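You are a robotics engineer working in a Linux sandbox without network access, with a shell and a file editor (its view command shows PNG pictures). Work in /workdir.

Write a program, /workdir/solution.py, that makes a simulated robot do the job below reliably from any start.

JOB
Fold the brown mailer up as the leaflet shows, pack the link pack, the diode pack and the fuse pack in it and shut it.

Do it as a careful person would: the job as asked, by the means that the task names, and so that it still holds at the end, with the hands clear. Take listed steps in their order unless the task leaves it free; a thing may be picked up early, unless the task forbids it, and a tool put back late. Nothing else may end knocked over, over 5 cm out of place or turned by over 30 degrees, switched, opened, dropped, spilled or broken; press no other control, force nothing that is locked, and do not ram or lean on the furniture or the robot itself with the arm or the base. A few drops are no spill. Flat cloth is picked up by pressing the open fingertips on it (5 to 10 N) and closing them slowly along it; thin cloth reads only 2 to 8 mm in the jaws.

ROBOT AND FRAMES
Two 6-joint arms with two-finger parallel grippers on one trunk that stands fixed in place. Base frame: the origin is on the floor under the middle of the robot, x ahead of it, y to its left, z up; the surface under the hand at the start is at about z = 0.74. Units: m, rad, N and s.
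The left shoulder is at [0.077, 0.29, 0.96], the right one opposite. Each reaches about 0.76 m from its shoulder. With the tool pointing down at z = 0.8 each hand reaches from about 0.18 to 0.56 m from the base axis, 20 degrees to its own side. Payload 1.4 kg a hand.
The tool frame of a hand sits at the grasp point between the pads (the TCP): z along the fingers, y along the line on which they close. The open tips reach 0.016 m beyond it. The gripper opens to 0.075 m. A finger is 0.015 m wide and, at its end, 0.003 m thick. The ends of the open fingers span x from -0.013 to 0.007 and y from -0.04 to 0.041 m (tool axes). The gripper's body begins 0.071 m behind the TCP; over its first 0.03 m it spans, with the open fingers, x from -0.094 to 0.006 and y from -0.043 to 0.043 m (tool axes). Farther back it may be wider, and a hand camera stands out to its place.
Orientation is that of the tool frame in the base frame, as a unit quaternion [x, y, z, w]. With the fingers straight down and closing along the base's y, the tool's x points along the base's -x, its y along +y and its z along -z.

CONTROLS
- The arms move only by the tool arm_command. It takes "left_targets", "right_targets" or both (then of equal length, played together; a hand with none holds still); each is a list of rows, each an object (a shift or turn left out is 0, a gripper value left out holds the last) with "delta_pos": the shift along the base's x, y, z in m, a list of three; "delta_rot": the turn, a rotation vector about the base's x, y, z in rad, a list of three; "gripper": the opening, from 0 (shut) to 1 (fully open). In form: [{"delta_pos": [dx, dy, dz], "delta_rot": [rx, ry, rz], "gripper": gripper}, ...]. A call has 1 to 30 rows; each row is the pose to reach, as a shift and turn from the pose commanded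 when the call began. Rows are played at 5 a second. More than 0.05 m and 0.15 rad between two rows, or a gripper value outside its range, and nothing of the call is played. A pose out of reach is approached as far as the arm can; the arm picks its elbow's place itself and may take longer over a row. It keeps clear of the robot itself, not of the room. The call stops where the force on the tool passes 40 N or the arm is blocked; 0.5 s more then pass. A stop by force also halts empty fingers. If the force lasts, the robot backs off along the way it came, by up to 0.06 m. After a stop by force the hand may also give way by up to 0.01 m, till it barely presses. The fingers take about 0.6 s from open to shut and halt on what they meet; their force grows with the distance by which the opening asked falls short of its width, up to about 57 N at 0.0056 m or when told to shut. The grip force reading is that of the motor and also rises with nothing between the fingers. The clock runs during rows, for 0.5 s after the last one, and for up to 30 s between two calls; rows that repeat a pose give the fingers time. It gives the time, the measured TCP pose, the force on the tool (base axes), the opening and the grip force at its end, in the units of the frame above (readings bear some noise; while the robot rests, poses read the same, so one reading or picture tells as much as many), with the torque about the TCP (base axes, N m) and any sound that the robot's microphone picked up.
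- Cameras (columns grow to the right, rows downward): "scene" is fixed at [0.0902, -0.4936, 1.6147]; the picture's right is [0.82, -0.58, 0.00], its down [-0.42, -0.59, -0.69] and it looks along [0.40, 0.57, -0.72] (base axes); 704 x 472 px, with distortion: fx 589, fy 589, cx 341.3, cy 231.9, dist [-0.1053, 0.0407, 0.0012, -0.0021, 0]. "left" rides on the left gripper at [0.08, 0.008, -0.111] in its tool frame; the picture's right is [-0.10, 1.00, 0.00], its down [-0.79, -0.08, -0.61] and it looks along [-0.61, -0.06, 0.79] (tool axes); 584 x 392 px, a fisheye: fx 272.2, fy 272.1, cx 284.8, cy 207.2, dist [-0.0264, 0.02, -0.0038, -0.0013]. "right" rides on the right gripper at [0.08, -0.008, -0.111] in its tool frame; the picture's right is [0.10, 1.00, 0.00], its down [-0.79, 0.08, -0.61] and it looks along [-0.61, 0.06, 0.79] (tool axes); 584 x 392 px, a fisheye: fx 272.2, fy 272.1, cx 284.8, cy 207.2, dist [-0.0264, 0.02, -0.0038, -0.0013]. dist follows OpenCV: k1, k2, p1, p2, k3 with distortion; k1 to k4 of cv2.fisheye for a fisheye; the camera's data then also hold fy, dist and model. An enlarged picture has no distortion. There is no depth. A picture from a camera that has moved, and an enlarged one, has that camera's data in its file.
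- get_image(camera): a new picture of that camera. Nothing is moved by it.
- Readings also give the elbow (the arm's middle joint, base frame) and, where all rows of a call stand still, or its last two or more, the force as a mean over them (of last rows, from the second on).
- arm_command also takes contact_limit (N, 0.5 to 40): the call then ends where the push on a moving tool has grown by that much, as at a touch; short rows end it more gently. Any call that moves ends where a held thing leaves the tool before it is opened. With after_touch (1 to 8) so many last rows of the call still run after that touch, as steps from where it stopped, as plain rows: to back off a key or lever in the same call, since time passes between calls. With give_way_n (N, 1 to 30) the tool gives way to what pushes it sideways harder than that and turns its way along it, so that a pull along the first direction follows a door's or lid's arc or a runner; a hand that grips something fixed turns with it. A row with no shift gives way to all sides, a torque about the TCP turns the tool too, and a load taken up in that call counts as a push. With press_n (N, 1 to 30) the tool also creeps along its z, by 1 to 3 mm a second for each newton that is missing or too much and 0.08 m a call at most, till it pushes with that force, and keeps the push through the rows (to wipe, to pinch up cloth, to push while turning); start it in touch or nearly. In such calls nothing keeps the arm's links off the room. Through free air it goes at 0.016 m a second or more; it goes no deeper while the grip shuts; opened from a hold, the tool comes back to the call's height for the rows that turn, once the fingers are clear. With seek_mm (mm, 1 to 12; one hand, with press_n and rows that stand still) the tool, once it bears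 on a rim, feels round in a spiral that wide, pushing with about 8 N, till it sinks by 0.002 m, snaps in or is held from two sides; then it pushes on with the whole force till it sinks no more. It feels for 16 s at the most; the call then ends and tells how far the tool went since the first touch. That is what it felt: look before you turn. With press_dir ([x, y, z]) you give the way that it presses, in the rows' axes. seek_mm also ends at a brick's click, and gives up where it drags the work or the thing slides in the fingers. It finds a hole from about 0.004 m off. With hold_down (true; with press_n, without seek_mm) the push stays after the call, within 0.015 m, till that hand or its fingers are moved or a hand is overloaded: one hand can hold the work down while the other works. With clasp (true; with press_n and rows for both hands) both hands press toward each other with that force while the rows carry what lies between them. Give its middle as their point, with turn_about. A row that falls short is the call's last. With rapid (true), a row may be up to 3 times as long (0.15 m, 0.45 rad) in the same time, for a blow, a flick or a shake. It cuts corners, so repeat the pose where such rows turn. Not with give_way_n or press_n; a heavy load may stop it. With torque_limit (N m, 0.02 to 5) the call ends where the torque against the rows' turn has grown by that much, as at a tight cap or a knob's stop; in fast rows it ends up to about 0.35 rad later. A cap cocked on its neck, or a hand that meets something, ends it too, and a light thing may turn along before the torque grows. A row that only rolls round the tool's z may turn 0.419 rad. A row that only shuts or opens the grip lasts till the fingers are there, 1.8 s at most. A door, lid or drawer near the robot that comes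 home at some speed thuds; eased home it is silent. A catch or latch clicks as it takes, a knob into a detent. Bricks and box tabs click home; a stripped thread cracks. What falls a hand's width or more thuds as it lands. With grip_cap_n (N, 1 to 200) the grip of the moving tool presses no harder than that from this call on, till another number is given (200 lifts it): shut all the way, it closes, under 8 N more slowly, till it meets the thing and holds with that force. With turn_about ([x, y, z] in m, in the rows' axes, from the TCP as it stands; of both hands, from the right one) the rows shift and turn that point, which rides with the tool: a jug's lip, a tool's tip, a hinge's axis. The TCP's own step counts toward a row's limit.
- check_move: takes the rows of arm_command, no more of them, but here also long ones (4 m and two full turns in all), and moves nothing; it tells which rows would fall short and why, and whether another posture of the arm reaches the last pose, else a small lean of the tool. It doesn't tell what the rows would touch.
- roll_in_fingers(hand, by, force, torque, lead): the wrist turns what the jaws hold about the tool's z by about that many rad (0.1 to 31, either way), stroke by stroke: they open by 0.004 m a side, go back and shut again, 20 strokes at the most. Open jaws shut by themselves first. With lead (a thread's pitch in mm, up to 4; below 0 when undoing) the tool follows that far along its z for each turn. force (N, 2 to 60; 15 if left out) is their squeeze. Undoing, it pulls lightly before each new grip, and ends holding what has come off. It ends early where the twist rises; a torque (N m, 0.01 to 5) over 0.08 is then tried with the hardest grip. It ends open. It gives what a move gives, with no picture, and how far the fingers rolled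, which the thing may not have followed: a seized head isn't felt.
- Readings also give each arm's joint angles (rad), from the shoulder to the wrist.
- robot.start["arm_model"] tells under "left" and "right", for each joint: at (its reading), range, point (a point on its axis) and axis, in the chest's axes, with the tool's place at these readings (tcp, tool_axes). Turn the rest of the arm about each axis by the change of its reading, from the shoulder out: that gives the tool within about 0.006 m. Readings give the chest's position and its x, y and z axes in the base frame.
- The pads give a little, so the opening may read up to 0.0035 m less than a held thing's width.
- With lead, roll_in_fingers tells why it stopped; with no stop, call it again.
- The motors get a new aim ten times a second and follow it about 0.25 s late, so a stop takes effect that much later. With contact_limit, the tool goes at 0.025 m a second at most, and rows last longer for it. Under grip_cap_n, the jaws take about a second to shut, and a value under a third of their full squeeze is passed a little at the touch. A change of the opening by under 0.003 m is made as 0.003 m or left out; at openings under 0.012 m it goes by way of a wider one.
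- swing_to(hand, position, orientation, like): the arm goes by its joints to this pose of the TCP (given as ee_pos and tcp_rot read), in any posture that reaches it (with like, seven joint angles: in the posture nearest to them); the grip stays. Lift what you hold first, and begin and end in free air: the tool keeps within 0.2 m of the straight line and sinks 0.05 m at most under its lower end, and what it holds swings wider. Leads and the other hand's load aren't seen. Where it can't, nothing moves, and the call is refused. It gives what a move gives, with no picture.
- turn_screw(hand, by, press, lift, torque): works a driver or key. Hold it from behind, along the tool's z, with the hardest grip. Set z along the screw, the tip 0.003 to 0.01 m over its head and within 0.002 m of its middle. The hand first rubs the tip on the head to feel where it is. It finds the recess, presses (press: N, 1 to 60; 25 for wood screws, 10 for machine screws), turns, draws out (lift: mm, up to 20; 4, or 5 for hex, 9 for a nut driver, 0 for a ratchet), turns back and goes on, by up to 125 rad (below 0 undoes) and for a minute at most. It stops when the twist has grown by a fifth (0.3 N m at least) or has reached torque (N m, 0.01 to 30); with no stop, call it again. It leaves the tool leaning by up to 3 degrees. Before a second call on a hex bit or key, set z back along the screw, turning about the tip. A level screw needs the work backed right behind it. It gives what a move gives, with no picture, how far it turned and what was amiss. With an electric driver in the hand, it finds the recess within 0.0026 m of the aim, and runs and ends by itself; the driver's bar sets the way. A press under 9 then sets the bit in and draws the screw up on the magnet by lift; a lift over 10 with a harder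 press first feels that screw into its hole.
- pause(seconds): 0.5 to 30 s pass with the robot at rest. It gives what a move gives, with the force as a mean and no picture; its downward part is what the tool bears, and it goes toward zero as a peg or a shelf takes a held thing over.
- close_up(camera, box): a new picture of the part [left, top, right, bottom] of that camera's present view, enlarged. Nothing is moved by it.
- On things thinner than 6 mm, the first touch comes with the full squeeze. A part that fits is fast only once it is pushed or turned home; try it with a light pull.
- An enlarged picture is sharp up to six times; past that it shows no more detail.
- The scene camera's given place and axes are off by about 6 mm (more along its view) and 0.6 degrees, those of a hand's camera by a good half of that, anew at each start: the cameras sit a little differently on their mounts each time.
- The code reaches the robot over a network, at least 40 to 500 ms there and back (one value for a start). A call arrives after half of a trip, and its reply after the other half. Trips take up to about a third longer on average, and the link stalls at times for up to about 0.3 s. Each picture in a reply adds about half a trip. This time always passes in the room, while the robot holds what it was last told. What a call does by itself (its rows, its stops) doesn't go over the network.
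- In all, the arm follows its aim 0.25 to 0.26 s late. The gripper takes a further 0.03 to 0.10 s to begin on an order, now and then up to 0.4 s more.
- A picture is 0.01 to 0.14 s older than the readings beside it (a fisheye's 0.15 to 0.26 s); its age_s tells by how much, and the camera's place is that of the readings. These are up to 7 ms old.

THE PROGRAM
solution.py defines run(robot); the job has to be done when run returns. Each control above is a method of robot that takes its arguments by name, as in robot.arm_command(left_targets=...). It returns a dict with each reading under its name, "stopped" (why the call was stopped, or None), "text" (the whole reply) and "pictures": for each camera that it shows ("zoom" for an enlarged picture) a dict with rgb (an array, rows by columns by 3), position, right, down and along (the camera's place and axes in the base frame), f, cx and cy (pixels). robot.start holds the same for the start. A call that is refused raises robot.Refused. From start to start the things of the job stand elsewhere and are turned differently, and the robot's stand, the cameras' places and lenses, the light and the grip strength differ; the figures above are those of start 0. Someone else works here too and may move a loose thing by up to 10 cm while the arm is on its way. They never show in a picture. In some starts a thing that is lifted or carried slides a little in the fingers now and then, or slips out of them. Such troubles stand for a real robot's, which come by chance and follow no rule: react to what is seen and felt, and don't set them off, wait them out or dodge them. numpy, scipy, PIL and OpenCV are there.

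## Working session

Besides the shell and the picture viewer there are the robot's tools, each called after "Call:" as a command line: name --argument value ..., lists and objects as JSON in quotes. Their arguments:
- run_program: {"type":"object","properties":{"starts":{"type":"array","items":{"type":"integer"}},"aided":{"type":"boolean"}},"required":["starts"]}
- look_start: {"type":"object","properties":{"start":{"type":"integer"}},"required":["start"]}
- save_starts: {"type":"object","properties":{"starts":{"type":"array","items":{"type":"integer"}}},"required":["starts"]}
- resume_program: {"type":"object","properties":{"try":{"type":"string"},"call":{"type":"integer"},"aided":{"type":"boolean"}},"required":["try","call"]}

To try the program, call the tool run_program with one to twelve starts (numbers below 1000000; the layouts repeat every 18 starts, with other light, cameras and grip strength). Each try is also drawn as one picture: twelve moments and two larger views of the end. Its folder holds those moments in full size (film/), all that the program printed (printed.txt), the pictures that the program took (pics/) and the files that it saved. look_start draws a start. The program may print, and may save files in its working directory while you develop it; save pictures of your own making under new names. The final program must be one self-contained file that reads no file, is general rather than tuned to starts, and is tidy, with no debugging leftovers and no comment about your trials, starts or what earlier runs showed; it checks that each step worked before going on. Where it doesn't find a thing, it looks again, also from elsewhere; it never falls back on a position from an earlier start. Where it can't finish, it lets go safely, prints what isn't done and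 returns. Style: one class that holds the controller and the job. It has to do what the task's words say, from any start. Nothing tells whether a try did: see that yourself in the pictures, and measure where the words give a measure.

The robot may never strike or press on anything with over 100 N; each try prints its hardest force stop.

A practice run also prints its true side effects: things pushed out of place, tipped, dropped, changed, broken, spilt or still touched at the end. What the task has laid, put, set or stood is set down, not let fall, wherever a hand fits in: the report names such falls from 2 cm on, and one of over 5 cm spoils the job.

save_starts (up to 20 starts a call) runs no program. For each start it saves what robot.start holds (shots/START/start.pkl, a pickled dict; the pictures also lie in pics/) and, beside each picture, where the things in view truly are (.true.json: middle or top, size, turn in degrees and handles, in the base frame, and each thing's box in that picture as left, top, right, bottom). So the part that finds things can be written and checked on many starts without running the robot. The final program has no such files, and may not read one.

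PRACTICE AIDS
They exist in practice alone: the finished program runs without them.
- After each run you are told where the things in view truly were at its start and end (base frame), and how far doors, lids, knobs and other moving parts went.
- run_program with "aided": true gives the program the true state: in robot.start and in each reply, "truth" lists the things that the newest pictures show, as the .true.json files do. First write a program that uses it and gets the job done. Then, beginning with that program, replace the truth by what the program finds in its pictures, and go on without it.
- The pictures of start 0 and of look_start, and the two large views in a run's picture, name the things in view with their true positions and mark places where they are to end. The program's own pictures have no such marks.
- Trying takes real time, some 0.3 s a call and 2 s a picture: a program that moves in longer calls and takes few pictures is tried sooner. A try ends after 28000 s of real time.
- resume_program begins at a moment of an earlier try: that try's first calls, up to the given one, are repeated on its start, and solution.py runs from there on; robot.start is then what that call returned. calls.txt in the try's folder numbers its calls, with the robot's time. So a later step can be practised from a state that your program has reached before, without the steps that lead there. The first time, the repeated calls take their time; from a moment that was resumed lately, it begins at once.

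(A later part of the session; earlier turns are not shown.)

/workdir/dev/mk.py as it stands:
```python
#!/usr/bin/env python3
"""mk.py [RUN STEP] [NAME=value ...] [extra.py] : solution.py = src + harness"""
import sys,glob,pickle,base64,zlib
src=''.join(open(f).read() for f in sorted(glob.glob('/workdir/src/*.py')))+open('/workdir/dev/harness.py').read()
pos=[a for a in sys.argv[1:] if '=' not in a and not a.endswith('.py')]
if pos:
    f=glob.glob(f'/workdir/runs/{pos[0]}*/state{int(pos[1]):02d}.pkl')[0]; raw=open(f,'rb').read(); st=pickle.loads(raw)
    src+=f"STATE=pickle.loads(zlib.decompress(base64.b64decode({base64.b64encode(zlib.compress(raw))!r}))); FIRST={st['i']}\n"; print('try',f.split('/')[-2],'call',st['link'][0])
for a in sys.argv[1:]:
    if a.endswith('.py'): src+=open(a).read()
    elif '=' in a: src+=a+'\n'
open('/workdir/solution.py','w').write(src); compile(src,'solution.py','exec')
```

```bash
cd /workdir && python3 dev/lg.py 078 12 12 | cut -c1-125 | sed -n 5,42p; python3 dev/lg.py 078 13 13 | grep -A5 -B2 bend_wing | cut -c1-125; echo; python3 dev/lg.py 079 13 13 | cut -c1-125 | grep -A75 -m1 "push_flap R(1.,1[56]" | grep -v "TEXT\|press_wall"
```

```text
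215 push_flap L(12,141,103)e(-3,-2,4)g19f[4,2,-1] lfe=87 lo=50 lt=9 li=53
216 push_flap L(21,114,77)e(0,11,-4)g75f[-2,5,6] box(2,-1)-0 lo=52 lt=3 li=32
217 steady R(53,85,100)e(-8,2,-7)g2.1f[7,-3,13] back=91 lid=-2
218 push_flap L(26,131,57)e(5,46,-11)g52f[-1,11,11] box(1,-4)-0 lo=35 lt=11 li=56
RECOVER the finger ran off the side flap
219 steady R(54,89,101)e(-7,6,-6)g2.1f[5,1,14] box(1,-5)-0
220 withdraw L(-1,141,151)e(1,3,6)g56f[-1,-1,-4] lt=1 li=29
LOC v45 [ 0.38   0.081 -0.617] 0.3s 0.98 off(1,-0)0.1 lid=-2/5! lt=1/4 li=29/27 rw=1/-4
223 steady R(55,85,100)e(-8,2,-7)g2.1f[5,-4,13] box(1,-0)0
224 grip_from_side L(58,183,198)e(1,2,-3)g55f[-7,-2,-1]
225 grip_from_side L(55,129,120)e(-2,3,-1)g55f[6,4,-1] lo=23
226 grip L(55,128,120)e(-2,2,-1)g2.1f[5,3,1] lw=3
227 bend_wing_back L(72,127,121)e(8,1,-0)g2.1f[-9,-2,0] box(4,0)-2 back=88 lw=-8 rw=-2
228 release L(75,181,200)e(3,-1,-0)g35f[1,-1,-3] box(2,-1)-1 lw=-1
LOC v46 [ 0.379  0.081 -1.455] 0.2s 0.99 off(3,-0)-0.1 lt=1/4 lw=-1/-4
231 steady R(57,86,100)e(-6,3,-7)g2.1f[6,-2,13] box(3,-0)-0 tilt1 back=90
232 steady R(61,84,99)e(-4,1,-8)g2.1f[0,0,19] box(3,-0)-0 back=86 lid=2
233 push_flap L(7,224,106)e(-1,1,-3)g0.0f[-5,-3,0]
234 push_flap L(8,222,57)e(-0,-1,-2)g0.0f[0,1,2] rw=1
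235 push_flap L(12,140,102)e(-3,-3,3)g19f[5,3,-1] box(2,-0)-0 lo=58 lt=6 li=43
236 push_flap L(14,98,78)e(-7,-5,-3)g75f[0,1,5] lo=78 lt=12 li=69
237 steady R(58,85,99)e(-5,2,-8)g2.1f[6,-3,14] box(3,-0)-0 back=88
238 push_flap L(15,86,62)e(-6,1,-6)g42f[1,1,4] front=82 lfe=89 lbe=89 lo=89 li=89
239 push_flap L(17,85,54)e(-4,-0,-4)g42f[0,2,5] li=99
240 lock_side L(20,91,38)e(-1,-0,-2)g27f[-6,3,4] lt=10 li=136
241 lock_side L(22,93,35)e(1,-3,3)g19f[-7,3,7] lt=30 li=130
242 lock_side L(23,97,29)e(2,-3,3)g10f[-5,3,6] lt=51 li=124
243 lock_side L(24,98,16)e(3,-2,5)g8.4f[-1,2,22] lt=62 li=117
244 press_wall L(19,99,18)e(-2,-1,2)g9.9f[2,-1,-4] lt=59 li=120
245 press_wall L(20,99,14)e(-1,-1,3)g9.7f[-3,-1,17] lt=68 li=111
246 press_wall L(19,100,13)e(-2,-0,2)g9.5f[-4,-2,22] lt=80 li=101
247 press_wall L(19,100,12)e(-2,-0,1)g9.7f[-4,-1,24] front=87 li=99 heard: click, click
248 lock_side L(17,97,7)e(-4,-3,-1)g17f[-5,-3,28] box(3,-0)-1 lt=90 li=90
249 lock_side L(20,97,101)e(-1,-3,4)g26f[0,-1,-4]
LOC v47 [ 0.38   0.083 -2.215] 0.2s 0.98 off(2,-2)-0.3 lid=0/4 lt=90/90
252 steady R(55,87,99)e(-8,4,-8)g2.1f[5,-1,14] box(2,-2)-0
271 grip_from_side R(56,126,122)e(-0,-0,1)g55f[2,1,3]
272 grip R(57,125,122)e(-0,-1,1)g2.1f[-1,2,4]
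273 bend_wing_back R(68,125,122)e(4,0,1)g2.1f[-6,-2,0] box(2,-1)1 rw=-11
274 release R(67,181,205)e(-1,0,4)g35f[0,-2,-2] rw=-1
LOC v50 [0.396 0.085 0.47 ] 0.3s 1.00 off(1,0)0.0 lid=-2/3 lw=-0/-4 rw=-1/-10!
277 steady L(55,90,102)e(-4,7,-5)g2.3f[5,4,14] box(1,0)0
278 steady L(56,90,102)e(-4,7,-5)g2.3f[6,4,14]
279 push_flap R(-0,241,52)e(-3,2,-3)g0.0f[-6,1,1] box(0,0)0

245 push_flap R(12,159,88)e(-3,16,-11)g19f[3,7,1] box(-1,0)0 ro=39 rt=13 ri=51
246 push_flap R(25,114,76)e(4,11,-6)g75f[-4,8,4] box(-1,6)0 ro=43 rt=8 ri=60
247 steady L(55,93,98)e(-5,10,-9)g2.2f[5,4,14] ri=57
248 push_flap R(30,133,50)e(9,48,-19)g51f[1,10,10] ro=30 ri=66
249 push_flap R(30,140,40)e(9,54,-19)g42f[-4,14,8] ro=22 rt=11 ri=75
250 lock_side R(30,146,27)e(9,55,-13)g33f[-1,15,7] ro=14 ri=89
251 lock_side R(29,146,27)e(8,50,-5)g29f[-1,12,5] ro=16 ri=96
252 lock_side R(28,149,24)e(7,49,-2)g22f[-2,11,4] ro=12 ri=100
253 lock_side R(25,150,6)e(4,50,-5)g20f[3,5,18] box(-2,7)-1 lw=2 ri=120
278 lock_side R(18,150,7)e(-3,50,-1)g18f[0,4,30]
279 lock_side R(25,107,99)e(4,7,2)g25f[0,1,-4] box(-4,8)-1 ro=37 rt=3 ri=82
LOC v46 [0.391 0.052 0.384] 0.3s 0.92 off(2,-0)-0.9 ri=65/74!
282 steady L(55,88,97)e(-4,5,-10)g2.2f[6,-2,15] box(1,-0)-1 ri=65
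283 grip_from_side R(54,178,197)e(-3,-3,-4)g55f[-7,-1,-2]
284 grip_from_side R(53,121,120)e(-4,-5,-1)g55f[1,2,2]
285 grip R(55,119,119)e(-1,-6,-2)g2.2f[1,1,4] box(3,-0)0 rw=3
286 bend_wing_back R(66,121,120)e(2,-4,-1)g2.2f[-8,-3,-1] lw=-1 rw=-12
287 release R(66,172,197)e(0,-5,-2)g35f[-1,-1,-3] rw=-1
LOC v47 [0.393 0.052 1.165] 0.2s 0.93 off(-0,-0)-0.7 ri=65/72! rw=-1/-8!
290 steady L(53,87,98)e(-6,4,-9)g2.2f[6,0,14] box(-0,-0)-1
291 push_corner R(6,207,86)e(-2,-1,-4)g0.0f[-6,-1,2] ro=16 rt=1
292 push_corner R(5,171,4)e(-3,-5,-1)g0.0f[1,1,3] box(1,-0)-1
293 sweep R(7,149,28)e(-1,-7,6)g0.0f[4,2,-3] box(-0,-0)-1 ro=41
294 sweep R(5,123,55)e(-4,-12,6)g0.0f[4,0,-4] box(-1,1)-1 lw=1 rfe=88 ro=71
295 sweep R(10,105,63)e(-1,-14,6)g0.0f[0,2,-4] box(-0,1)-1 rfe=90 ro=90
296 ease_off R(11,205,77)e(3,-3,2)g0.0f[0,-1,-4] ro=48
LOC v48 [0.392 0.055 1.634] 0.2s 0.93 off(1,-2)-1.2 lo=90/93 rt=1/41! ri=64/72!
299 steady L(54,85,97)e(-5,2,-9)g2.2f[5,-3,14] box(1,-2)-1
300 push_outer_wall R(18,210,114)e(-3,-2,-7)g75f[0,-1,3]
301 push_outer_wall R(18,138,64)e(-3,-9,1)g75f[-4,3,4] box(1,-2)-0 rfe=88 ro=71 rt=3 ri=81
302 push_outer_wall R(22,122,65)e(1,-10,4)g75f[-4,4,4] ro=73 ri=88
303 push_outer_wall R(22,102,71)e(1,-16,8)g60f[-3,4,3] ro=71 ri=90
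304 push_outer_wall R(22,85,73)e(1,-18,10)g51f[-3,5,2] rfe=90 ro=90 ri=74
305 push_outer_wall R(26,86,70)e(5,-6,7)g45f[-5,10,4] box(3,-2)1 lw=-1 ri=80
306 lock_side R(31,91,47)e(10,-0,6)g27f[-3,7,5] box(4,-1)1 rt=8 ri=131
307 lock_side R(30,93,43)e(9,-3,11)g19f[-6,7,7] rbe=90 rt=16 ri=139
308 lock_side R(30,95,41)e(9,-5,15)g17f[-6,6,8] rt=24 ri=135
309 lock_side R(29,95,18)e(8,-5,7)g14f[1,0,17] rt=49 ri=124
318 lock_side R(21,95,10)e(0,-5,2)g17f[-4,1,26] rt=83 ri=97
319 lock_side R(19,99,98)e(-2,-1,1)g25f[0,-1,-4] ri=95
LOC v49 [0.392 0.056 2.17 ] 0.3s 0.98 off(1,-0)-0.7 rt=84/90 rw=-1/-9!
322 steady L(55,87,97)e(-4,4,-10)g2.2f[7,-2,15] box(1,-0)-1
END roll in the right side 322 608.3  box(1,-0)-1 back=91 lid=-3 lfe=90 lbe=90 lo=90 lt=90 li=89 rt=84 rw=-1
```

```bash
cd /workdir && cat src/f_packs.py; sed -n 258,380p src/b_vision.py
```

```text
    # ------------------------------------------------------------------ the table and the packs

    def drag(self, keys, shifts, force, pull):
        """Presses fingertips on a flat thing and, if it is there, draws each of them over the table by its shift."""
        self.move({hand: [(shifted(T, z=.008), 0), shifted(T, z=.004), (T, 0, -2 * Z), (T, 0, -force * Z)]
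                   for hand, T in keys.items()}, step=.015)
        if all(self.tip(hand)[2] > apply(T, TIP)[2] - .007 for hand, T in keys.items()):
            ends = {hand: self.tip(hand) + shifts[hand] for hand in keys}
            pushes = {hand: pull * unit(shifts[hand]) - force * Z for hand in keys}
            self.move({hand: [(T, 0, pushes[hand]), shifted(T, *shifts[hand])] for hand, T in keys.items()}, step=.008)
            for _ in range(2):
                self.move({hand: shifted(self.aimed(hand), *np.clip(ends[hand] - self.tip(hand), -.015, .015)[:2])
                           for hand in keys}, step=.008)
        self.move({hand: [(self.here(hand), 0, SLACK), shifted(self.here(hand), z=.06)] for hand in keys}, step=.015)

    def pack_cells(self, *names):
        packs = [self.packs[name] for name in names if self.packs[name]]
        return drawn([placed([footprint(size)], *place)[0] for *place, size in packs])

    def work_room(self, x, y):
        """The cells that the blank and the fingers need for folding at this place."""
        return drawn(placed([*BLANK, FLAP_ROOM, FORK_ROOM], x, y, 0) + placed([FLAP_ROOM], TRAY_X, y, 0))

    def choose_site(self):
        """Picks the place for folding: in easy reach of both arms and clear of other things."""
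        obstacles, packs = self.obstacles * (GRID[..., 0] > .25), self.pack_cells(*PACKS)

        def cost(place):
            room = self.work_room(*place)
            crowded = (obstacles * np.maximum(room, drawn(placed([ELBOW_ROOM], *place, 0)))).sum()
            return crowded + .05 * (packs * room).sum() + 200 * np.linalg.norm(np.subtract(place, (.375, .055)))

        places = [(x, y) for x in np.arange(.34, .381, .004) for y in np.arange(.01, .091, .005)]
        self.site = on_table(*min(places, key=cost), 0)

    def clear_site(self):
        """Slides the packs out of the blank's way and the fingers'."""
        self.choose_site()
        way = [place_of(blend(self.mailer(), self.site, share)) for share in np.linspace(0, 1, 8)]
        swept = [outline for place in way for outline in placed(BLANK, *place)] + placed([BEHIND_LID], *way[-1])
        room = np.maximum(self.work_room(*self.site[:2, 3]), drawn(swept))
        for _ in range(7):
            for name in PACKS:
                self.search(name)
            crowding = {name: (self.pack_cells(name) * room).sum() for name in PACKS}
            plans = [(*self.plan_slide(name, room), name) for name in PACKS if crowding[name] > 3]
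            plans = [plan for plan in plans if plan[1] is not None]
            if not plans:
                return
            _, way, name = min(plans, key=lambda plan: plan[0])
            self.slide(name, *way)

    def hand_for(self, y):
        return LEFT if y > self.site[1, 3] else RIGHT

    def grasp(self, pack):
        """A base-frame pose in which the hand on its side can take a pack by its long sides, or None."""
        x, y, yaw, _ = pack
        hand = self.hand_for(y)
        poses = [on_table(x, y, yaw + flip) @ upright([.003, 0, .007], 0, 33) for flip in (0, 180)]
        poses = [T for T in poses if self.reachable(hand, T) and self.reachable(hand, shifted(T, z=.07))
                 and SIGN[hand] * (apply(T, CAMERA)[1] - self.site[1, 3]) > .185]
        return max(poses, key=lambda T: inverse(hand, T)[1], default=None)

    def plan_slide(self, name, room):
        """Cost and way (hand, fingertip pose, shift) of the best slide of a pack off these cells and into reach."""
        x, y, yaw, size = self.packs[name]
        hand = self.hand_for(y)
        mailer = BLANK if self.bend('back') < 45 else [footprint((.15, .24))]
        others = self.pack_cells(*set(PACKS) - {name}) + drawn(placed(mailer, *self.state[PLACE]))
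        shape = stamp(placed([footprint(size, .005)], 0, 0, yaw))
        bumps = covered(self.obstacles + .3 * others, shape)
        shifts = square_grid(.2, .008).reshape(-1, 2)
        paths = on_grid(bumps, np.linspace(0, 1, 25)[:, None, None] * shifts + [x, y])
        costs = (paths.max(0) + paths[-1] + .5 * on_grid(covered(room, shape), shifts + [x, y])
                 + 60 * np.linalg.norm(shifts, axis=1)
                 + 400 * np.maximum(0, np.linalg.norm(shifts + [x, y] - SHOULDER[hand][:2], axis=1) - .56))
        heading = np.arctan2(y - SHOULDER[hand][1], x - SHOULDER[hand][0]) / DEG
        safe = np.maximum(0, np.array(size[:2]) / 2 - [.014, .017])
        near_end = placed([np.clip(-.1 * turn(Z, heading - yaw)[:2, 0], -safe, safe)], x, y, yaw)[0]
        presses = [on_table(*spot, heading) @ upright([0, 0, size[2]], 0, lean)
                   for spot in ((x, y), near_end) for lean in (10, 20, 0, 30, 38, -10, 45)]
        presses = [T for T in presses if self.reachable(hand, T) and self.reachable(hand, shifted(T, z=.07))]
        unreached = 5 if room.any() else 100
        best = (np.inf, None)
        for cost, shift in sorted(zip(costs, map(tuple, shifts))):
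            if cost >= best[0]:
                break
            nearer = np.add(shift, .015 * unit(np.array(shift)))
            press = next((T for T in presses if self.reachable(hand, shifted(T, *shift))), None)
            if press is not None:
                cost += unreached * any(self.grasp((x + dx, y + dy, yaw, size)) is None for dx, dy in (shift, nearer))
                best = min(best, (cost, (hand, press, shift) if any(shift) else None), key=lambda plan: plan[0])
        return best

    def hover(self, hand, name, T, gap):
        """Goes over a pose at a pack and looks again; gives the pose as it now is, or None if the pack has gone."""
        self.frame, before = pose([0, 0, TABLE]), self.packs[name]
        T = invert(self.frame) @ T
        high = max(.07, min(.14, self.tip(hand)[2] - T[2, 3]))
        self.travel({hand: [(sided(hand, shifted(T, z=z)), gap) for z in (high, .07)]}, hold=2)
        self.packs[name] = now = find_pack([self.view(hand)], self.state, name)
        if now is None or np.hypot(*np.subtract(now[:2], before[:2])) > .025:
            return None
        turned = (now[2] - before[2] + 90) % 180 - 90
        T = pose([*now[:2], 0], turn(Z, turned)) @ pose([-before[0], -before[1], 0]) @ T
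        return sided(hand, T) if abs(turned) < 20 else None

    def slide(self, name, hand, press, shift):
        """Draws a pack over the table with the shut fingertips on its top."""
        T = self.hover(hand, name, press, 0)
        if T is not None:
            self.drag({hand: T}, {hand: np.array([shift[0], SIGN[hand] * shift[1], 0])}, 3, 1)
            self.packs[name] = find_pack([self.view(hand)], self.state, name)
        self.rest(hand)

    def search(self, name):
        """Looks for a pack whose place isn't known, from one spot after another."""
        for T in SEARCH * 2:
            for hand in sorted(HANDS, key=lambda hand: -SIGN[hand] * SLOTS[name]):
                if self.packs[name]:
                    return
                self.frame = self.site
                self.travel({hand: (T, 0)}, hold=2)
                self.packs[name] = find_pack([self.view(hand)], self.state, name)
                self.rest(hand)
        if not self.packs[name]:
            raise RuntimeError(f'the {name} was not found')

    def is_packed(self, name):
        x, y, _ = apply(invert(self.mailer()), [*self.packs[name][:2], TABLE])
        return abs(x) < .04 and abs(y) < .085

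    def pack(self, name):
        """Puts one pack in the tray and sees that it lies there."""
        self.let_go()
        for _ in range(8):
            self.shift_tray(.05)
            self.search(name)
            if self.is_packed(name):
                return
            grasp = self.grasp(self.packs[name])
            if grasp is None:
                way = self.plan_slide(name, np.zeros(GRID.shape[:2]))[1]
                if way is None:
                    break
                self.slide(name, *way)
                continue
            hand = self.hand_for(self.packs[name][1])
            T = self.hover(hand, name, grasp, JAWS)
            try:
                if T is not None:
                    self.carry(hand, name, T)
            except RuntimeError:
                self.carrying = False
                self.withdraw(hand)
                self.packs[name] = find_pack([self.view(hand)], self.state, name)
            self.look(hand)
        raise RuntimeError(f'the {name} could not be packed')

    def holds_pack(self, hand):
        return .012 < self.gap(hand) < .052

    def carry(self, hand, name, T):
        """Takes a pack and lays it in the tray; if that fails time and again, it is put back."""
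        frame = self.frame
        self.move({hand: [shifted(T, z=.03), shifted(T, z=.012), shifted(T, z=.005), T]}, step=.02)
        self.move({hand: (T, 0)}, hold=4, grip_cap_n=22)
        for _ in range(3):
            if not self.holds_pack(hand):
                raise RuntimeError('the pack is not in the grip')
            try:
                return self.lay_in(hand, name)
            except RuntimeError:
                self.wait(1)
        self.frame = frame
        self.travel({hand: [shifted(self.here(hand), z=.08), shifted(T, z=.1)]})
        self.move({hand: [shifted(T, z=.012), shifted(T, z=.004)]}, step=.02)
        raise RuntimeError('the pack would not go in')

    def lay_in(self, hand, name):
        y = SIGN[hand] * SLOTS[name]
        end = astride([.007, y, .0125 + .076 * abs(y)], 33, 190 * y)
        self.carrying, self.frame = True, self.mailer()
        T = self.here(hand)
        self.move({hand: shifted(T, z=.04)}, step=.02)
        self.travel({hand: [shifted(T, z=max(.04, .095 - apply(T, TIP)[2])), shifted(end, -.05, .2 - y, .095)]})
        if not self.locate([self.view(OTHER[hand])], {}):
            raise RuntimeError('the tray was not recognised')
        if not self.holds_pack(hand):
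            raise RuntimeError('the pack has slipped out')
        self.travel({hand: shifted(end, -.03, -.3 * y, .095)})
        self.move({hand: [shifted(end, -.008, -.25 * y, .075), shifted(end, 0, -.15 * y, .025), shifted(end, z=.008),
                          end]}, step=.02, hold=1)
        self.carrying = False
        self.move({hand: (end, self.gap(hand) + .009)}, hold=2)
        self.move({hand: [shifted(end, z=.02), shifted(end, -.008, -.25 * y, .07), shifted(end, -.035, -.3 * y, .11)]},
                  step=.025)
        self.travel({hand: (OVER_TRAY, JAWS)}, hold=2)
        self.packs[name] = find_pack([self.view(hand)], self.state, name)
def find_blank(views, state):
    """Rough place of the flat blank: where its outline covers most brown and least else."""
    votes = sum(from_above(view, state, (1 - view['hidden']) * np.sign(view['brown']))
                for view in views)
    scores = {yaw: covered(votes, stamp(placed(BLANK, 0, 0, yaw))) for yaw in range(-180, 180, 4)}
    yaw = max(scores, key=lambda yaw: scores[yaw].max())
    return (*GRID[peak(scores[yaw])], yaw)


def shadow(eye, pack, height=0.):
    """The outline that a pack covers, seen from the eye, on a level plane."""
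    *place, size = pack
    outline, above = placed([footprint(size)], *place)[0], eye[2] - TABLE
    faces = [eye[:2] + (outline - eye[:2]) * (above - height) / (above - z) for z in (0, size[2])]
    return cv2.convexHull(np.vstack(faces).astype(np.float32))[:, 0]


def find_obstacles(views, state, packs):
    """The cells, the blank and the packs aside, whose colour is not that of the table round the blank."""
    blank = grown(drawn(placed(BLANK, *state[PLACE])), .012)
    around, tints, behind = grown(blank, .04) > blank, [], []
    for view in views:
        behind.append(grown(drawn([shadow(camera_of(view, state)[0][:3, 3], pack) for pack in packs]), .008) > 0)
        unseen = behind[-1] | (from_above(view, state, view['hidden'], outside=1.) > 0)
        tint = np.ma.array([from_above(view, state, channel) for channel in view['tint']], mask=[unseen] * 2)
        tints.append(tint - np.ma.median(tint[:, around], 1)[:, None, None])
    warm, green = np.ma.median(np.ma.array(tints), 0)
    unlike = np.ma.hypot(warm, 1.5 * green).filled(~np.any(behind, 0))
    return (cv2.medianBlur(unlike.astype(np.float32), 3) > .065) & (blank == 0)


# Each pack's size, and two lines that bound its tint (red over blue, green over both, one).
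PACKS = {'link pack': ((.085, .040, .017), [(0, -1, -.09), (-.3, 0, .11)]),
         'diode pack': ((.085, .045, .017), [(0, 1, -.1), (-.3, 0, .1)]),
         'fuse pack': ((.082, .032, .017), [(.22, -1, -.113), (.3, 0, -.11)])}


def pack_colour(view, name):
    """How surely each pixel has a pack's colour."""
    margins = [warm * view['tint'][0] + green * view['tint'][1] + one for warm, green, one in PACKS[name][1]]
    return np.clip(.5 + np.minimum(*margins) / .04, 0, 1)


def pack_image(view, state, name, grid, height):
    """On a fine grid: 1 on a pack's colour and on its bright label, 0 elsewhere, a half where the view is hidden."""
    colour, light, hidden = (from_above(view, state, image, grid, height, outside) for image, outside in
                             ((pack_colour(view, name), 0), (view['light'], 0), (view['hidden'], 1)))
    cell = grid[1, 0, 0] - grid[0, 0, 0]
    table = np.median(light[hidden < 1] if hidden.min() < 1 else 0)
    label = (light > min(1.25 * table, (table + 255) / 2)) * grown(colour, .02, cell)
    filled = cv2.morphologyEx(np.maximum(colour, label).astype(np.float32), cv2.MORPH_CLOSE, np.ones((7, 7)))
    return np.maximum(filled, .5 * hidden)


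def ringed(shape, cell):
    """A shape's mean less that of a band round it, as a filter."""
    shape = np.pad(shape, round(.012 / cell))
    band = grown(shape, .012, cell) - grown(shape, .004, cell)
    return shape / shape.sum() - band / band.sum()


def match_pack(views, state, name, near, size):
    """Score, x, y and yaw of the best match of a pack's silhouette about a point."""
    cell, best = .0015, (-np.inf,)
    grid = square_grid(.09, cell) + near
    seen = [(pack_image(view, state, name, grid, size[2] / 2), camera_of(view, state)[0][:3, 3]) for view in views]
    within_reach = np.linalg.norm(grid - near, axis=2) < .03
    for yaw in range(-90, 90, 3):
        score = sum(covered(image, ringed(stamp([shadow(eye, (*near, yaw, size), size[2] / 2) - near], cell), cell))
                    for image, eye in seen) / len(seen)
        best = max(best, (score[within_reach].max(), *grid[peak(score * within_reach)], yaw))
    return best


def find_pack(views, state, name, allowed=1):
    """x, y, yaw and size, as it lies, of a pack on the allowed cells; None if the pictures don't show it."""
    size, weights, colours = PACKS[name][0], [], []
    for view in views:
        ray = camera_of(view, state)[0][:3, 3] - np.dstack([GRID, np.full(GRID.shape[:2], TABLE)])
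        nearness = (unit(ray)[..., 2] > .3) * unit(ray)[..., 2] / (ray ** 2).sum(2)
        weights.append(nearness * cv2.blur(from_above(view, state, 1 - view['hidden']), (21, 21)) ** 4)
        colours.append(from_above(view, state, pack_colour(view, name), height=size[2] / 2))
    weights = np.array(weights)
    votes = (weights * colours).sum(0) / (weights.sum(0) + 1)
    scores = allowed * np.max([covered(votes, ringed(stamp(placed([footprint(size)], 0, 0, yaw)), CELL))
                               for yaw in range(0, 180, 15)], 0)
    matches = []
    for _ in range(3):
        cell = peak(scores)
        nearest = [views[i] for i in np.argsort(-weights[:, cell[0], cell[1]])[:3]
                   if weights[i][cell] >= .4 * weights[:, cell[0], cell[1]].max()]
        for lying, doubt in ((size, 0), ((size[0], size[2], size[1]), .08)):
            score, *place = match_pack(nearest, state, name, GRID[cell], lying)
            matches.append((score - doubt, *place, lying))
        scores = scores * (np.linalg.norm(GRID - GRID[cell], axis=2) > .06)
    score, *found = max(matches)
    return found if score > .5 else None


def prepare(picture, greys):
    """Each pixel's tint against the grey table, whether it is brown (above zero) and whether a black gripper hides it.

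    greys gathers the table's tint in all of that camera's pictures, since the mailer may fill a single one.
    """
    colours = cv2.GaussianBlur(picture['rgb'].astype(np.float32), (0, 0), .7)
    red, green, blue = np.log(colours + 8).transpose(2, 0, 1)
    light, tint = colours.mean(2), np.array([red - blue, green - (red + blue) / 2])
    dark = light < .42 * np.percentile(light, 75)
    greys.append(np.median(tint[:, ~dark & (tint[0] <= np.median(tint[0, ~dark]))], 1))
    tint -= np.percentile(greys, 30, axis=0)[:, None, None]
    black = (light < .27 * np.percentile(light, 75)) & (cv2.blur(tint[0], (3, 3)) < .3) & (np.abs(tint[1]) < .15)
    black = cv2.morphologyEx(black.astype(np.uint8), cv2.MORPH_OPEN, np.ones((4, 4)))
    orange = (cv2.blur(tint[0], (3, 3)) > .85).astype(np.uint8)
    hidden, foreign = (cv2.dilate(mask, np.ones((7, 7))).astype(np.float32) for mask in (black, black | orange))
    return dict(light=colours.max(2), tint=tint, brown=tint[0] - .2, hidden=hidden, foreign=foreign,
                lens={key: picture[key] for key in ('f', 'fy', 'cx', 'cy', 'dist')})
```

```bash
cd /workdir && python3 dev/dry3.py 2 | tail -5 && python3 dev/mk.py && cp -r src src_080
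```

```text
  site [0.364 0.09 ]
  !! fold the right back ear call 79 table right -5.99 row 1/6
  slide fuse pack [  0.71   0.37 -11.  ] [-0.088 -0.024] left lean 45
  !! fold the left wing call 252 wall -1.64 row 6/7
t 696 calls 268
```

Call:
run_program --starts '[41,46,49,53,56,58,60,61,65,66,68,69]' --aided true

```text
start 41: the program ran to its end; ended at 866 s after 422 calls; force stops 1, the hardest at 40 N; side effects: none; picture: runs/080_start41/film.png
truly, at the start (base frame, m): brown mailer middle [0.335, 0.168, 0.741], turned -119.0 degrees; link pack middle [0.397, -0.195, 0.748], turned 27.0 degrees; brown mailer inside top [0.338, 0.166, 0.743], turned -119.0 degrees; diode pack middle [0.577, -0.182, 0.748], turned 30.0 degrees; fuse pack middle [0.563, 0.372, 0.748], turned 45.0 degrees; two-stud strip middle [0.26, -0.355, 0.745], turned -5.0 degrees; brown mailer front wall middle [0.257, 0.211, 0.741], turned to 0.0 degrees (shut 90.0, open 0.0); orange riser middle [0.35, -0.35, 0.745], turned -86.0 degrees; three-stud strip middle [0.3, -0.3, 0.745], turned 1.0 degrees; brown mailer right front ear middle [0.197, 0.102, 0.741], turned to -0.0 degrees (shut 90.0, open 0.0); brown mailer right outer wall middle [0.269, 0.049, 0.741], turned to -0.0 degrees (shut 90.0, open 0.0); brown mailer back wall middle [0.413, 0.125, 0.741], turned to -0.0 degrees (shut 90.0, open 0.0); brown mailer left front ear middle [0.319, 0.32, 0.741], turned to -0.0 degrees (shut 90.0, open 0.0); orange riser middle [0.44, -0.34, 0.745], turned -95.0 degrees; four-stud strip middle [0.28, -0.25, 0.745], turned -3.0 degrees; brown mailer right wall top middle [0.251, 0.018, 0.741], turned to 0.0 degrees (shut 90.0, open 0.0)
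truly, at the end (base frame, m): brown mailer right wall top middle [0.357, -0.041, 0.807], turned to 89.5 degrees (shut 90.0, open 0.0); brown mailer right outer wall middle [0.357, -0.044, 0.774], turned to 89.6 degrees (shut 90.0, open 0.0); brown mailer right lid wing middle [0.359, -0.033, 0.78], turned to 89.1 degrees (shut 90.0, open 0.0); brown mailer right inner wall middle [0.358, -0.037, 0.775], turned to 89.9 degrees (shut 90.0, open 0.0); brown mailer left wall top middle [0.366, 0.16, 0.807], turned to 90.1 degrees (shut 90.0, open 0.0); brown mailer left outer wall middle [0.366, 0.163, 0.774], turned to 89.6 degrees (shut 90.0, open 0.0); brown mailer left lid wing middle [0.367, 0.152, 0.78], turned to 89.1 degrees (shut 90.0, open 0.0); brown mailer left inner wall middle [0.366, 0.156, 0.775], turned to 89.3 degrees (shut 90.0, open 0.0); brown mailer lid middle [0.362, 0.06, 0.804], turned to 91.3 degrees (shut 90.0, open 0.0); four-stud strip middle [0.28, -0.25, 0.745], turned -3.0 degrees; brown mailer front wall middle [0.305, 0.062, 0.774], turned to 89.2 degrees (shut 90.0, open 0.0); brown mailer back wall middle [0.418, 0.057, 0.774], turned to 91.1 degrees (shut 90.0, open 0.0); five-stud strip middle [0.457, -0.262, 0.745], turned 2.0 degrees; three-stud strip middle [0.3, -0.3, 0.745], turned 1.0 degrees; orange riser middle [0.35, -0.35, 0.745], turned -86.0 degrees; orange riser middle [0.44, -0.34, 0.745], turned -95.0 degrees
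truly, parts that move: brown mailer front wall turns from 90 (shut) to 0 (open) degrees: 0 at the start, 0 to 144.9 on the way, 89.2 at the end; brown mailer right front ear turns from 90 (shut) to 0 (open) degrees: -0 at the start, -23.2 to 150 on the way, 89.5 at the end; brown mailer right outer wall turns from 90 (shut) to 0 (open) degrees: -0 at the start, -0.1 to 90.5 on the way, 89.6 at the end; brown mailer back wall turns from 90 (shut) to 0 (open) degrees: -0 at the start, -0.1 to 92.2 on the way, 91.1 at the end; brown mailer left front ear turns from 90 (shut) to 0 (open) degrees: -0 at the start, -23.2 to 148.3 on the way, 89.5 at the end; brown mailer right wall top turns from 90 (shut) to 0 (open) degrees: 0 at the start, -0.4 to 90.6 on the way, 89.5 at the end; brown mailer right inner wall turns from 90 (shut) to 0 (open) degrees: 0 at the start, 0 to 139 on the way, 89.9 at the end; brown mailer right back ear turns from 90 (shut) to 0 (open) degrees: 0 at the start, 0 to 154.1 on the way, 89.5 at the end
Setback: stopped in row 6 (left hand): the force on the tool passed its limit at 40 N (the readings are from after the stop); the commanded pose is now the measured one
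Setback: the tuck did not stay folded
END shut the lid 422 865  box(-2,-1)0 front=89 lid=91 lfe=90 lbe=90 lo=90 lt=90 li=89 lw=89 ro=90 rt=90 ri=90 rw=89

start 46: the program ran to its end; ended at 1026 s after 444 calls; force stops 0; side effects: none; picture: runs/080_start46/film.png
truly, at the start (base frame, m): brown mailer middle [0.427, 0.051, 0.741], turned -66.0 degrees; link pack middle [0.385, -0.208, 0.748], turned -173.0 degrees; brown mailer inside top [0.431, 0.053, 0.743], turned -66.0 degrees; diode pack middle [0.512, -0.267, 0.748], turned 168.0 degrees; fuse pack middle [0.494, 0.328, 0.748], turned -160.0 degrees; brown mailer left outer wall middle [0.371, 0.175, 0.741], turned to -0.0 degrees (shut 90.0, open 0.0); brown mailer left wall top middle [0.357, 0.208, 0.741], turned to 0.0 degrees (shut 90.0, open 0.0); brown mailer left inner wall middle [0.342, 0.24, 0.741], turned to 0.0 degrees (shut 90.0, open 0.0); brown mailer left front ear middle [0.296, 0.129, 0.741], turned to -0.0 degrees (shut 90.0, open 0.0); brown mailer left back ear middle [0.456, 0.201, 0.741], turned to 0.0 degrees (shut 90.0, open 0.0); two-stud strip middle [0.36, -0.455, 0.745], turned -5.0 degrees; brown mailer front wall middle [0.346, 0.015, 0.741], turned to 0.0 degrees (shut 90.0, open 0.0); brown mailer back wall middle [0.508, 0.087, 0.741], turned to -0.0 degrees (shut 90.0, open 0.0); brown mailer left lid wing middle [0.541, 0.229, 0.741], turned to 0.0 degrees (shut 90.0, open 0.0); three-stud strip middle [0.4, -0.4, 0.745], turned 1.0 degrees; four-stud strip middle [0.38, -0.35, 0.745], turned -3.0 degrees
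truly, at the end (base frame, m): brown mailer middle [0.578, 0.13, 0.741], turned 14.0 degrees; link pack middle [0.578, 0.142, 0.751], turned -76.0 degrees; brown mailer inside top [0.577, 0.133, 0.743], turned 14.0 degrees; diode pack middle [0.536, 0.132, 0.751], turned -76.0 degrees; fuse pack middle [0.498, 0.124, 0.751], turned -76.0 degrees; brown mailer left lid wing middle [0.477, 0.13, 0.857], turned to 75.3 degrees (shut 90.0, open 0.0); brown mailer left wall top middle [0.48, 0.105, 0.806], turned to 92.4 degrees (shut 90.0, open 0.0); brown mailer lid middle [0.566, 0.175, 0.861], turned to 10.2 degrees (shut 90.0, open 0.0); brown mailer left outer wall middle [0.477, 0.105, 0.774], turned to 89.6 degrees (shut 90.0, open 0.0); four-stud strip middle [0.38, -0.35, 0.745], turned -3.0 degrees; brown mailer tuck flap middle [0.573, 0.149, 0.938], turned to 27.1 degrees (shut 90.0, open 0.0); brown mailer back wall middle [0.564, 0.185, 0.774], turned to 89.8 degrees (shut 90.0, open 0.0); three-stud strip middle [0.4, -0.4, 0.745], turned 1.0 degrees; five-stud strip middle [0.55, -0.365, 0.745], turned 2.0 degrees; brown mailer front wall middle [0.591, 0.075, 0.774], turned to 89.8 degrees (shut 90.0, open 0.0); two-stud strip middle [0.36, -0.455, 0.745], turned -5.0 degrees
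truly, parts that move: brown mailer left outer wall turns from 90 (shut) to 0 (open) degrees: -0 at the start, -0.1 to 90.4 on the way, 89.6 at the end; brown mailer left wall top turns from 90 (shut) to 0 (open) degrees: 0 at the start, -0.6 to 95.2 on the way, 92.4 at the end; brown mailer left inner wall turns from 90 (shut) to 0 (open) degrees: 0 at the start, 0 to 135.9 on the way, 86.9 at the end; brown mailer left front ear turns from 90 (shut) to 0 (open) degrees: -0 at the start, -24 to 149.8 on the way, 89.5 at the end; brown mailer left back ear turns from 90 (shut) to 0 (open) degrees: 0 at the start, 0 to 145.8 on the way, 89.5 at the end; brown mailer front wall turns from 90 (shut) to 0 (open) degrees: 0 at the start, 0 to 145.2 on the way, 89.8 at the end; brown mailer back wall turns from 90 (shut) to 0 (open) degrees: -0 at the start, -0.1 to 92.4 on the way, 89.8 at the end; brown mailer left lid wing turns from 90 (shut) to 0 (open) degrees: 0 at the start, -4.9 to 138.2 on the way, 75.3 at the end
Setback: the lid did not stay folded
Setback: the lid did not stay folded
Setback: the lid did not stay folded
Stopped: the mailer was not recognised. Not done: shut the lid
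END shut the lid 444 1026  box(182,105)113 back=90 lid=10 tuck=27 lfe=90 lbe=90 lo=90 lt=92 li=87 lw=75

start 49: the program ran to its end; ended at 992 s after 436 calls; force stops 0; side effects: none; picture: runs/080_start49/film.png
truly, at the start (base frame, m): brown mailer middle [0.413, 0.042, 0.741], turned -102.0 degrees; link pack middle [0.526, -0.263, 0.748], turned 15.0 degrees; brown mailer inside top [0.417, 0.041, 0.743], turned -102.0 degrees; diode pack middle [0.66, -0.188, 0.748], turned 40.0 degrees; fuse pack middle [0.656, 0.285, 0.748], turned -26.0 degrees; brown mailer front wall middle [0.326, 0.061, 0.741], turned to 0.0 degrees (shut 90.0, open 0.0); two-stud strip middle [0.36, -0.455, 0.745], turned -5.0 degrees; brown mailer left front ear middle [0.354, 0.183, 0.741], turned to -0.0 degrees (shut 90.0, open 0.0); brown mailer left outer wall middle [0.442, 0.175, 0.741], turned to -0.0 degrees (shut 90.0, open 0.0); three-stud strip middle [0.4, -0.4, 0.745], turned 1.0 degrees; orange riser middle [0.45, -0.45, 0.745], turned -86.0 degrees; brown mailer left wall top middle [0.45, 0.21, 0.741], turned to 0.0 degrees (shut 90.0, open 0.0); brown mailer right front ear middle [0.3, -0.061, 0.741], turned to -0.0 degrees (shut 90.0, open 0.0); four-stud strip middle [0.38, -0.35, 0.745], turned -3.0 degrees; brown mailer left inner wall middle [0.457, 0.244, 0.741], turned to 0.0 degrees (shut 90.0, open 0.0); brown mailer back wall middle [0.5, 0.023, 0.741], turned to -0.0 degrees (shut 90.0, open 0.0)
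truly, at the end (base frame, m): brown mailer middle [0.392, 0.108, 0.741], turned -9.0 degrees; link pack middle [0.443, 0.113, 0.751], turned 81.0 degrees; diode pack middle [0.39, 0.121, 0.751], turned 81.0 degrees; fuse pack middle [0.334, 0.131, 0.751], turned 81.0 degrees; brown mailer lid middle [0.397, 0.144, 0.858], turned to 21.4 degrees (shut 90.0, open 0.0); brown mailer left lid wing middle [0.299, 0.137, 0.849], turned to 80.2 degrees (shut 90.0, open 0.0); brown mailer back wall middle [0.4, 0.164, 0.774], turned to 89.9 degrees (shut 90.0, open 0.0); brown mailer tuck flap middle [0.391, 0.1, 0.924], turned to 37.2 degrees (shut 90.0, open 0.0); brown mailer left back ear middle [0.297, 0.154, 0.773], turned to 89.5 degrees (shut 90.0, open 0.0); brown mailer left wall top middle [0.293, 0.123, 0.807], turned to 83.8 degrees (shut 90.0, open 0.0); brown mailer left inner wall middle [0.296, 0.122, 0.775], turned to 95.5 degrees (shut 90.0, open 0.0); brown mailer left outer wall middle [0.289, 0.123, 0.774], turned to 89.6 degrees (shut 90.0, open 0.0); brown mailer right lid wing middle [0.486, 0.108, 0.849], turned to 87.3 degrees (shut 90.0, open 0.0); brown mailer left front ear middle [0.288, 0.092, 0.773], turned to 89.5 degrees (shut 90.0, open 0.0); brown mailer right wall top middle [0.491, 0.093, 0.807], turned to 85.7 degrees (shut 90.0, open 0.0); brown mailer front wall middle [0.383, 0.052, 0.774], turned to 89.6 degrees (shut 90.0, open 0.0)
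truly, parts that move: brown mailer front wall turns from 90 (shut) to 0 (open) degrees: 0 at the start, 0 to 145.7 on the way, 89.6 at the end; brown mailer left front ear turns from 90 (shut) to 0 (open) degrees: -0 at the start, -25.4 to 149.9 on the way, 89.5 at the end; brown mailer left outer wall turns from 90 (shut) to 0 (open) degrees: -0 at the start, -0.1 to 90.4 on the way, 89.6 at the end; brown mailer left wall top turns from 90 (shut) to 0 (open) degrees: 0 at the start, -0.4 to 84.3 on the way, 83.8 at the end; brown mailer right front ear turns from 90 (shut) to 0 (open) degrees: -0 at the start, -25.4 to 150.7 on the way, 89.5 at the end; brown mailer left inner wall turns from 90 (shut) to 0 (open) degrees: 0 at the start, 0 to 134.6 on the way, 95.5 at the end; brown mailer back wall turns from 90 (shut) to 0 (open) degrees: -0 at the start, -0.1 to 92.4 on the way, 89.9 at the end; brown mailer right wall top turns from 90 (shut) to 0 (open) degrees: 0 at the start, -2.3 to 86.7 on the way, 85.7 at the end
Setback: the right inner did not stay folded
Stopped: the mailer was not recognised. Not done: shut the lid
END shut the lid 436 992  box(-18,61)79 back=90 lid=21 tuck=37 lfe=90 lbe=90 lo=90 lt=84 li=96 lw=80 rbe=90 rt=86 rw=87

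start 53: the program ran to its end; ended at 1029 s after 453 calls; force stops 0; side effects: none; picture: runs/080_start53/film.png
truly, at the start (base frame, m): brown mailer middle [0.392, 0.054, 0.741], turned -126.0 degrees; link pack middle [0.3, -0.24, 0.748], turned -41.0 degrees; brown mailer inside top [0.395, 0.051, 0.743], turned -126.0 degrees; diode pack middle [0.494, -0.282, 0.748], turned 77.0 degrees; fuse pack middle [0.655, 0.283, 0.748], turned -61.0 degrees; brown mailer right inner wall middle [0.271, -0.114, 0.741], turned to 0.0 degrees (shut 90.0, open 0.0); brown mailer right wall top middle [0.292, -0.086, 0.741], turned to 0.0 degrees (shut 90.0, open 0.0); brown mailer right outer wall middle [0.313, -0.057, 0.741], turned to -0.0 degrees (shut 90.0, open 0.0); brown mailer front wall middle [0.32, 0.106, 0.741], turned to 0.0 degrees (shut 90.0, open 0.0); brown mailer right front ear middle [0.248, 0.003, 0.741], turned to -0.0 degrees (shut 90.0, open 0.0); brown mailer right back ear middle [0.39, -0.099, 0.741], turned to 0.0 degrees (shut 90.0, open 0.0); brown mailer right lid wing middle [0.468, -0.144, 0.741], turned to 0.0 degrees (shut 90.0, open 0.0); four-stud strip middle [0.33, -0.35, 0.745], turned -3.0 degrees; brown mailer left front ear middle [0.394, 0.206, 0.741], turned to -0.0 degrees (shut 90.0, open 0.0); brown mailer back wall middle [0.464, 0.002, 0.741], turned to -0.0 degrees (shut 90.0, open 0.0); three-stud strip middle [0.35, -0.4, 0.745], turned 1.0 degrees
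truly, at the end (base frame, m): brown mailer middle [0.437, 0.118, 0.741], turned -4.0 degrees; link pack middle [0.467, 0.129, 0.751], turned 86.0 degrees; diode pack middle [0.414, 0.132, 0.751], turned 86.0 degrees; fuse pack middle [0.375, 0.136, 0.751], turned 86.0 degrees; brown mailer left lid wing middle [0.341, 0.15, 0.857], turned to 75.4 degrees (shut 90.0, open 0.0); brown mailer lid middle [0.441, 0.166, 0.861], turned to 10.3 degrees (shut 90.0, open 0.0); brown mailer left back ear middle [0.34, 0.156, 0.773], turned to 89.5 degrees (shut 90.0, open 0.0); brown mailer left wall top middle [0.337, 0.125, 0.806], turned to 92.1 degrees (shut 90.0, open 0.0); brown mailer tuck flap middle [0.438, 0.128, 0.913], turned to 83.4 degrees (shut 90.0, open 0.0); brown mailer back wall middle [0.441, 0.175, 0.774], turned to 89.4 degrees (shut 90.0, open 0.0); brown mailer left outer wall middle [0.334, 0.125, 0.774], turned to 89.6 degrees (shut 90.0, open 0.0); brown mailer left front ear middle [0.335, 0.093, 0.773], turned to 89.5 degrees (shut 90.0, open 0.0); brown mailer right lid wing middle [0.53, 0.136, 0.857], turned to 91.9 degrees (shut 90.0, open 0.0); four-stud strip middle [0.33, -0.35, 0.745], turned -3.0 degrees; brown mailer front wall middle [0.434, 0.062, 0.774], turned to 89.5 degrees (shut 90.0, open 0.0); brown mailer right wall top middle [0.537, 0.112, 0.807], turned to 90.0 degrees (shut 90.0, open 0.0)
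truly, parts that move: brown mailer right inner wall turns from 90 (shut) to 0 (open) degrees: 0 at the start, 0 to 136 on the way, 89.2 at the end; brown mailer right wall top turns from 90 (shut) to 0 (open) degrees: 0 at the start, -0.6 to 90.8 on the way, 90 at the end; brown mailer right outer wall turns from 90 (shut) to 0 (open) degrees: -0 at the start, -0.1 to 90.5 on the way, 89.6 at the end; brown mailer front wall turns from 90 (shut) to 0 (open) degrees: 0 at the start, 0 to 147.1 on the way, 89.5 at the end; brown mailer right front ear turns from 90 (shut) to 0 (open) degrees: -0 at the start, -27.9 to 149.5 on the way, 89.5 at the end; brown mailer right back ear turns from 90 (shut) to 0 (open) degrees: 0 at the start, 0 to 161.4 on the way, 89.5 at the end; brown mailer right lid wing turns from 90 (shut) to 0 (open) degrees: 0 at the start, -10.7 to 162.3 on the way, 91.9 at the end; brown mailer left front ear turns from 90 (shut) to 0 (open) degrees: -0 at the start, -27.9 to 149.9 on the way, 89.5 at the end
Stopped: the mailer was not recognised. Not done: shut the lid
END shut the lid 453 1029  box(48,69)86 back=89 lid=10 tuck=83 lfe=90 lbe=90 lo=90 lt=92 li=87 lw=75 rw=92

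start 56: the program ran to its end; ended at 876 s after 411 calls; force stops 0; side effects: none; picture: runs/080_start56/film.png
truly, at the start (base frame, m): brown mailer middle [0.419, 0.091, 0.741], turned -120.0 degrees; link pack middle [0.435, -0.181, 0.748], turned 157.0 degrees; brown mailer inside top [0.422, 0.089, 0.743], turned -120.0 degrees; diode pack middle [0.638, -0.166, 0.748], turned 0.0 degrees; fuse pack middle [0.706, 0.369, 0.748], turned -11.0 degrees; brown mailer front wall middle [0.342, 0.135, 0.741], turned to 0.0 degrees (shut 90.0, open 0.0); brown mailer left front ear middle [0.404, 0.243, 0.741], turned to -0.0 degrees (shut 90.0, open 0.0); brown mailer left outer wall middle [0.486, 0.209, 0.741], turned to -0.0 degrees (shut 90.0, open 0.0); two-stud strip middle [0.36, -0.355, 0.745], turned -5.0 degrees; brown mailer left wall top middle [0.504, 0.24, 0.741], turned to 0.0 degrees (shut 90.0, open 0.0); beige fuse middle [0.415, -0.665, 0.745], turned -2.0 degrees; brown mailer right front ear middle [0.281, 0.025, 0.741], turned to -0.0 degrees (shut 90.0, open 0.0); orange riser middle [0.45, -0.35, 0.745], turned -86.0 degrees; brown mailer left inner wall middle [0.521, 0.271, 0.741], turned to 0.0 degrees (shut 90.0, open 0.0); three-stud strip middle [0.4, -0.3, 0.745], turned 1.0 degrees; brown mailer back wall middle [0.496, 0.047, 0.741], turned to -0.0 degrees (shut 90.0, open 0.0)
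truly, at the end (base frame, m): brown mailer right wall top middle [0.397, -0.016, 0.807], turned to 87.6 degrees (shut 90.0, open 0.0); brown mailer left wall top middle [0.391, 0.185, 0.807], turned to 88.7 degrees (shut 90.0, open 0.0); brown mailer right outer wall middle [0.397, -0.019, 0.774], turned to 89.6 degrees (shut 90.0, open 0.0); brown mailer left outer wall middle [0.391, 0.188, 0.774], turned to 89.6 degrees (shut 90.0, open 0.0); brown mailer right lid wing middle [0.398, -0.007, 0.78], turned to 90.2 degrees (shut 90.0, open 0.0); brown mailer right inner wall middle [0.397, -0.012, 0.775], turned to 91.7 degrees (shut 90.0, open 0.0); brown mailer left lid wing middle [0.392, 0.177, 0.78], turned to 89.1 degrees (shut 90.0, open 0.0); brown mailer left inner wall middle [0.391, 0.181, 0.775], turned to 90.7 degrees (shut 90.0, open 0.0); four-stud strip middle [0.38, -0.251, 0.745], turned -4.0 degrees; three-stud strip middle [0.4, -0.3, 0.745], turned 1.0 degrees; brown mailer lid middle [0.394, 0.085, 0.804], turned to 91.3 degrees (shut 90.0, open 0.0); brown mailer front wall middle [0.337, 0.083, 0.774], turned to 89.2 degrees (shut 90.0, open 0.0); two-stud strip middle [0.36, -0.355, 0.745], turned -5.0 degrees; orange riser middle [0.45, -0.35, 0.745], turned -86.0 degrees; five-stud strip middle [0.55, -0.265, 0.745], turned 2.0 degrees; orange riser middle [0.54, -0.34, 0.745], turned -95.0 degrees
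truly, parts that move: brown mailer front wall turns from 90 (shut) to 0 (open) degrees: 0 at the start, 0 to 146.7 on the way, 89.2 at the end; brown mailer left front ear turns from 90 (shut) to 0 (open) degrees: -0 at the start, -27.9 to 148.8 on the way, 89.5 at the end; brown mailer left outer wall turns from 90 (shut) to 0 (open) degrees: -0 at the start, -0.1 to 90.5 on the way, 89.6 at the end; brown mailer left wall top turns from 90 (shut) to 0 (open) degrees: 0 at the start, -0.7 to 89.6 on the way, 88.7 at the end; brown mailer right front ear turns from 90 (shut) to 0 (open) degrees: -0 at the start, -27.9 to 149.5 on the way, 89.5 at the end; brown mailer left inner wall turns from 90 (shut) to 0 (open) degrees: 0 at the start, 0 to 134.4 on the way, 90.7 at the end; brown mailer back wall turns from 90 (shut) to 0 (open) degrees: -0 at the start, -0.1 to 92 on the way, 91.1 at the end; brown mailer right inner wall turns from 90 (shut) to 0 (open) degrees: 0 at the start, 0 to 137.9 on the way, 91.7 at the end
END shut the lid 411 875  box(-1,-0)1 lfe=90 lbe=90 lo=90 lt=89 li=91 lw=89 rfe=90 rbe=90 ro=90 rt=88 ri=92 rw=90

start 58: the program ran to its end; ended at 835 s after 403 calls; force stops 0; side effects: none; picture: runs/080_start58/film.png
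truly, at the start (base frame, m): brown mailer middle [0.346, 0.033, 0.741], turned -117.0 degrees; link pack middle [0.377, -0.234, 0.748], turned -134.0 degrees; brown mailer inside top [0.349, 0.031, 0.743], turned -117.0 degrees; diode pack middle [0.509, -0.245, 0.748], turned 23.0 degrees; fuse pack middle [0.454, 0.343, 0.748], turned 64.0 degrees; brown mailer front wall middle [0.266, 0.073, 0.741], turned to 0.0 degrees (shut 90.0, open 0.0); brown mailer right back ear middle [0.367, -0.118, 0.741], turned to 0.0 degrees (shut 90.0, open 0.0); brown mailer left front ear middle [0.324, 0.184, 0.741], turned to -0.0 degrees (shut 90.0, open 0.0); brown mailer right inner wall middle [0.251, -0.152, 0.741], turned to 0.0 degrees (shut 90.0, open 0.0); brown mailer left outer wall middle [0.407, 0.154, 0.741], turned to -0.0 degrees (shut 90.0, open 0.0); brown mailer right wall top middle [0.267, -0.12, 0.741], turned to 0.0 degrees (shut 90.0, open 0.0); brown mailer right lid wing middle [0.45, -0.151, 0.741], turned to 0.0 degrees (shut 90.0, open 0.0); brown mailer right outer wall middle [0.284, -0.088, 0.741], turned to -0.0 degrees (shut 90.0, open 0.0); brown mailer left wall top middle [0.424, 0.186, 0.741], turned to 0.0 degrees (shut 90.0, open 0.0); brown mailer back wall middle [0.425, -0.008, 0.741], turned to -0.0 degrees (shut 90.0, open 0.0); brown mailer left back ear middle [0.48, 0.104, 0.741], turned to 0.0 degrees (shut 90.0, open 0.0)
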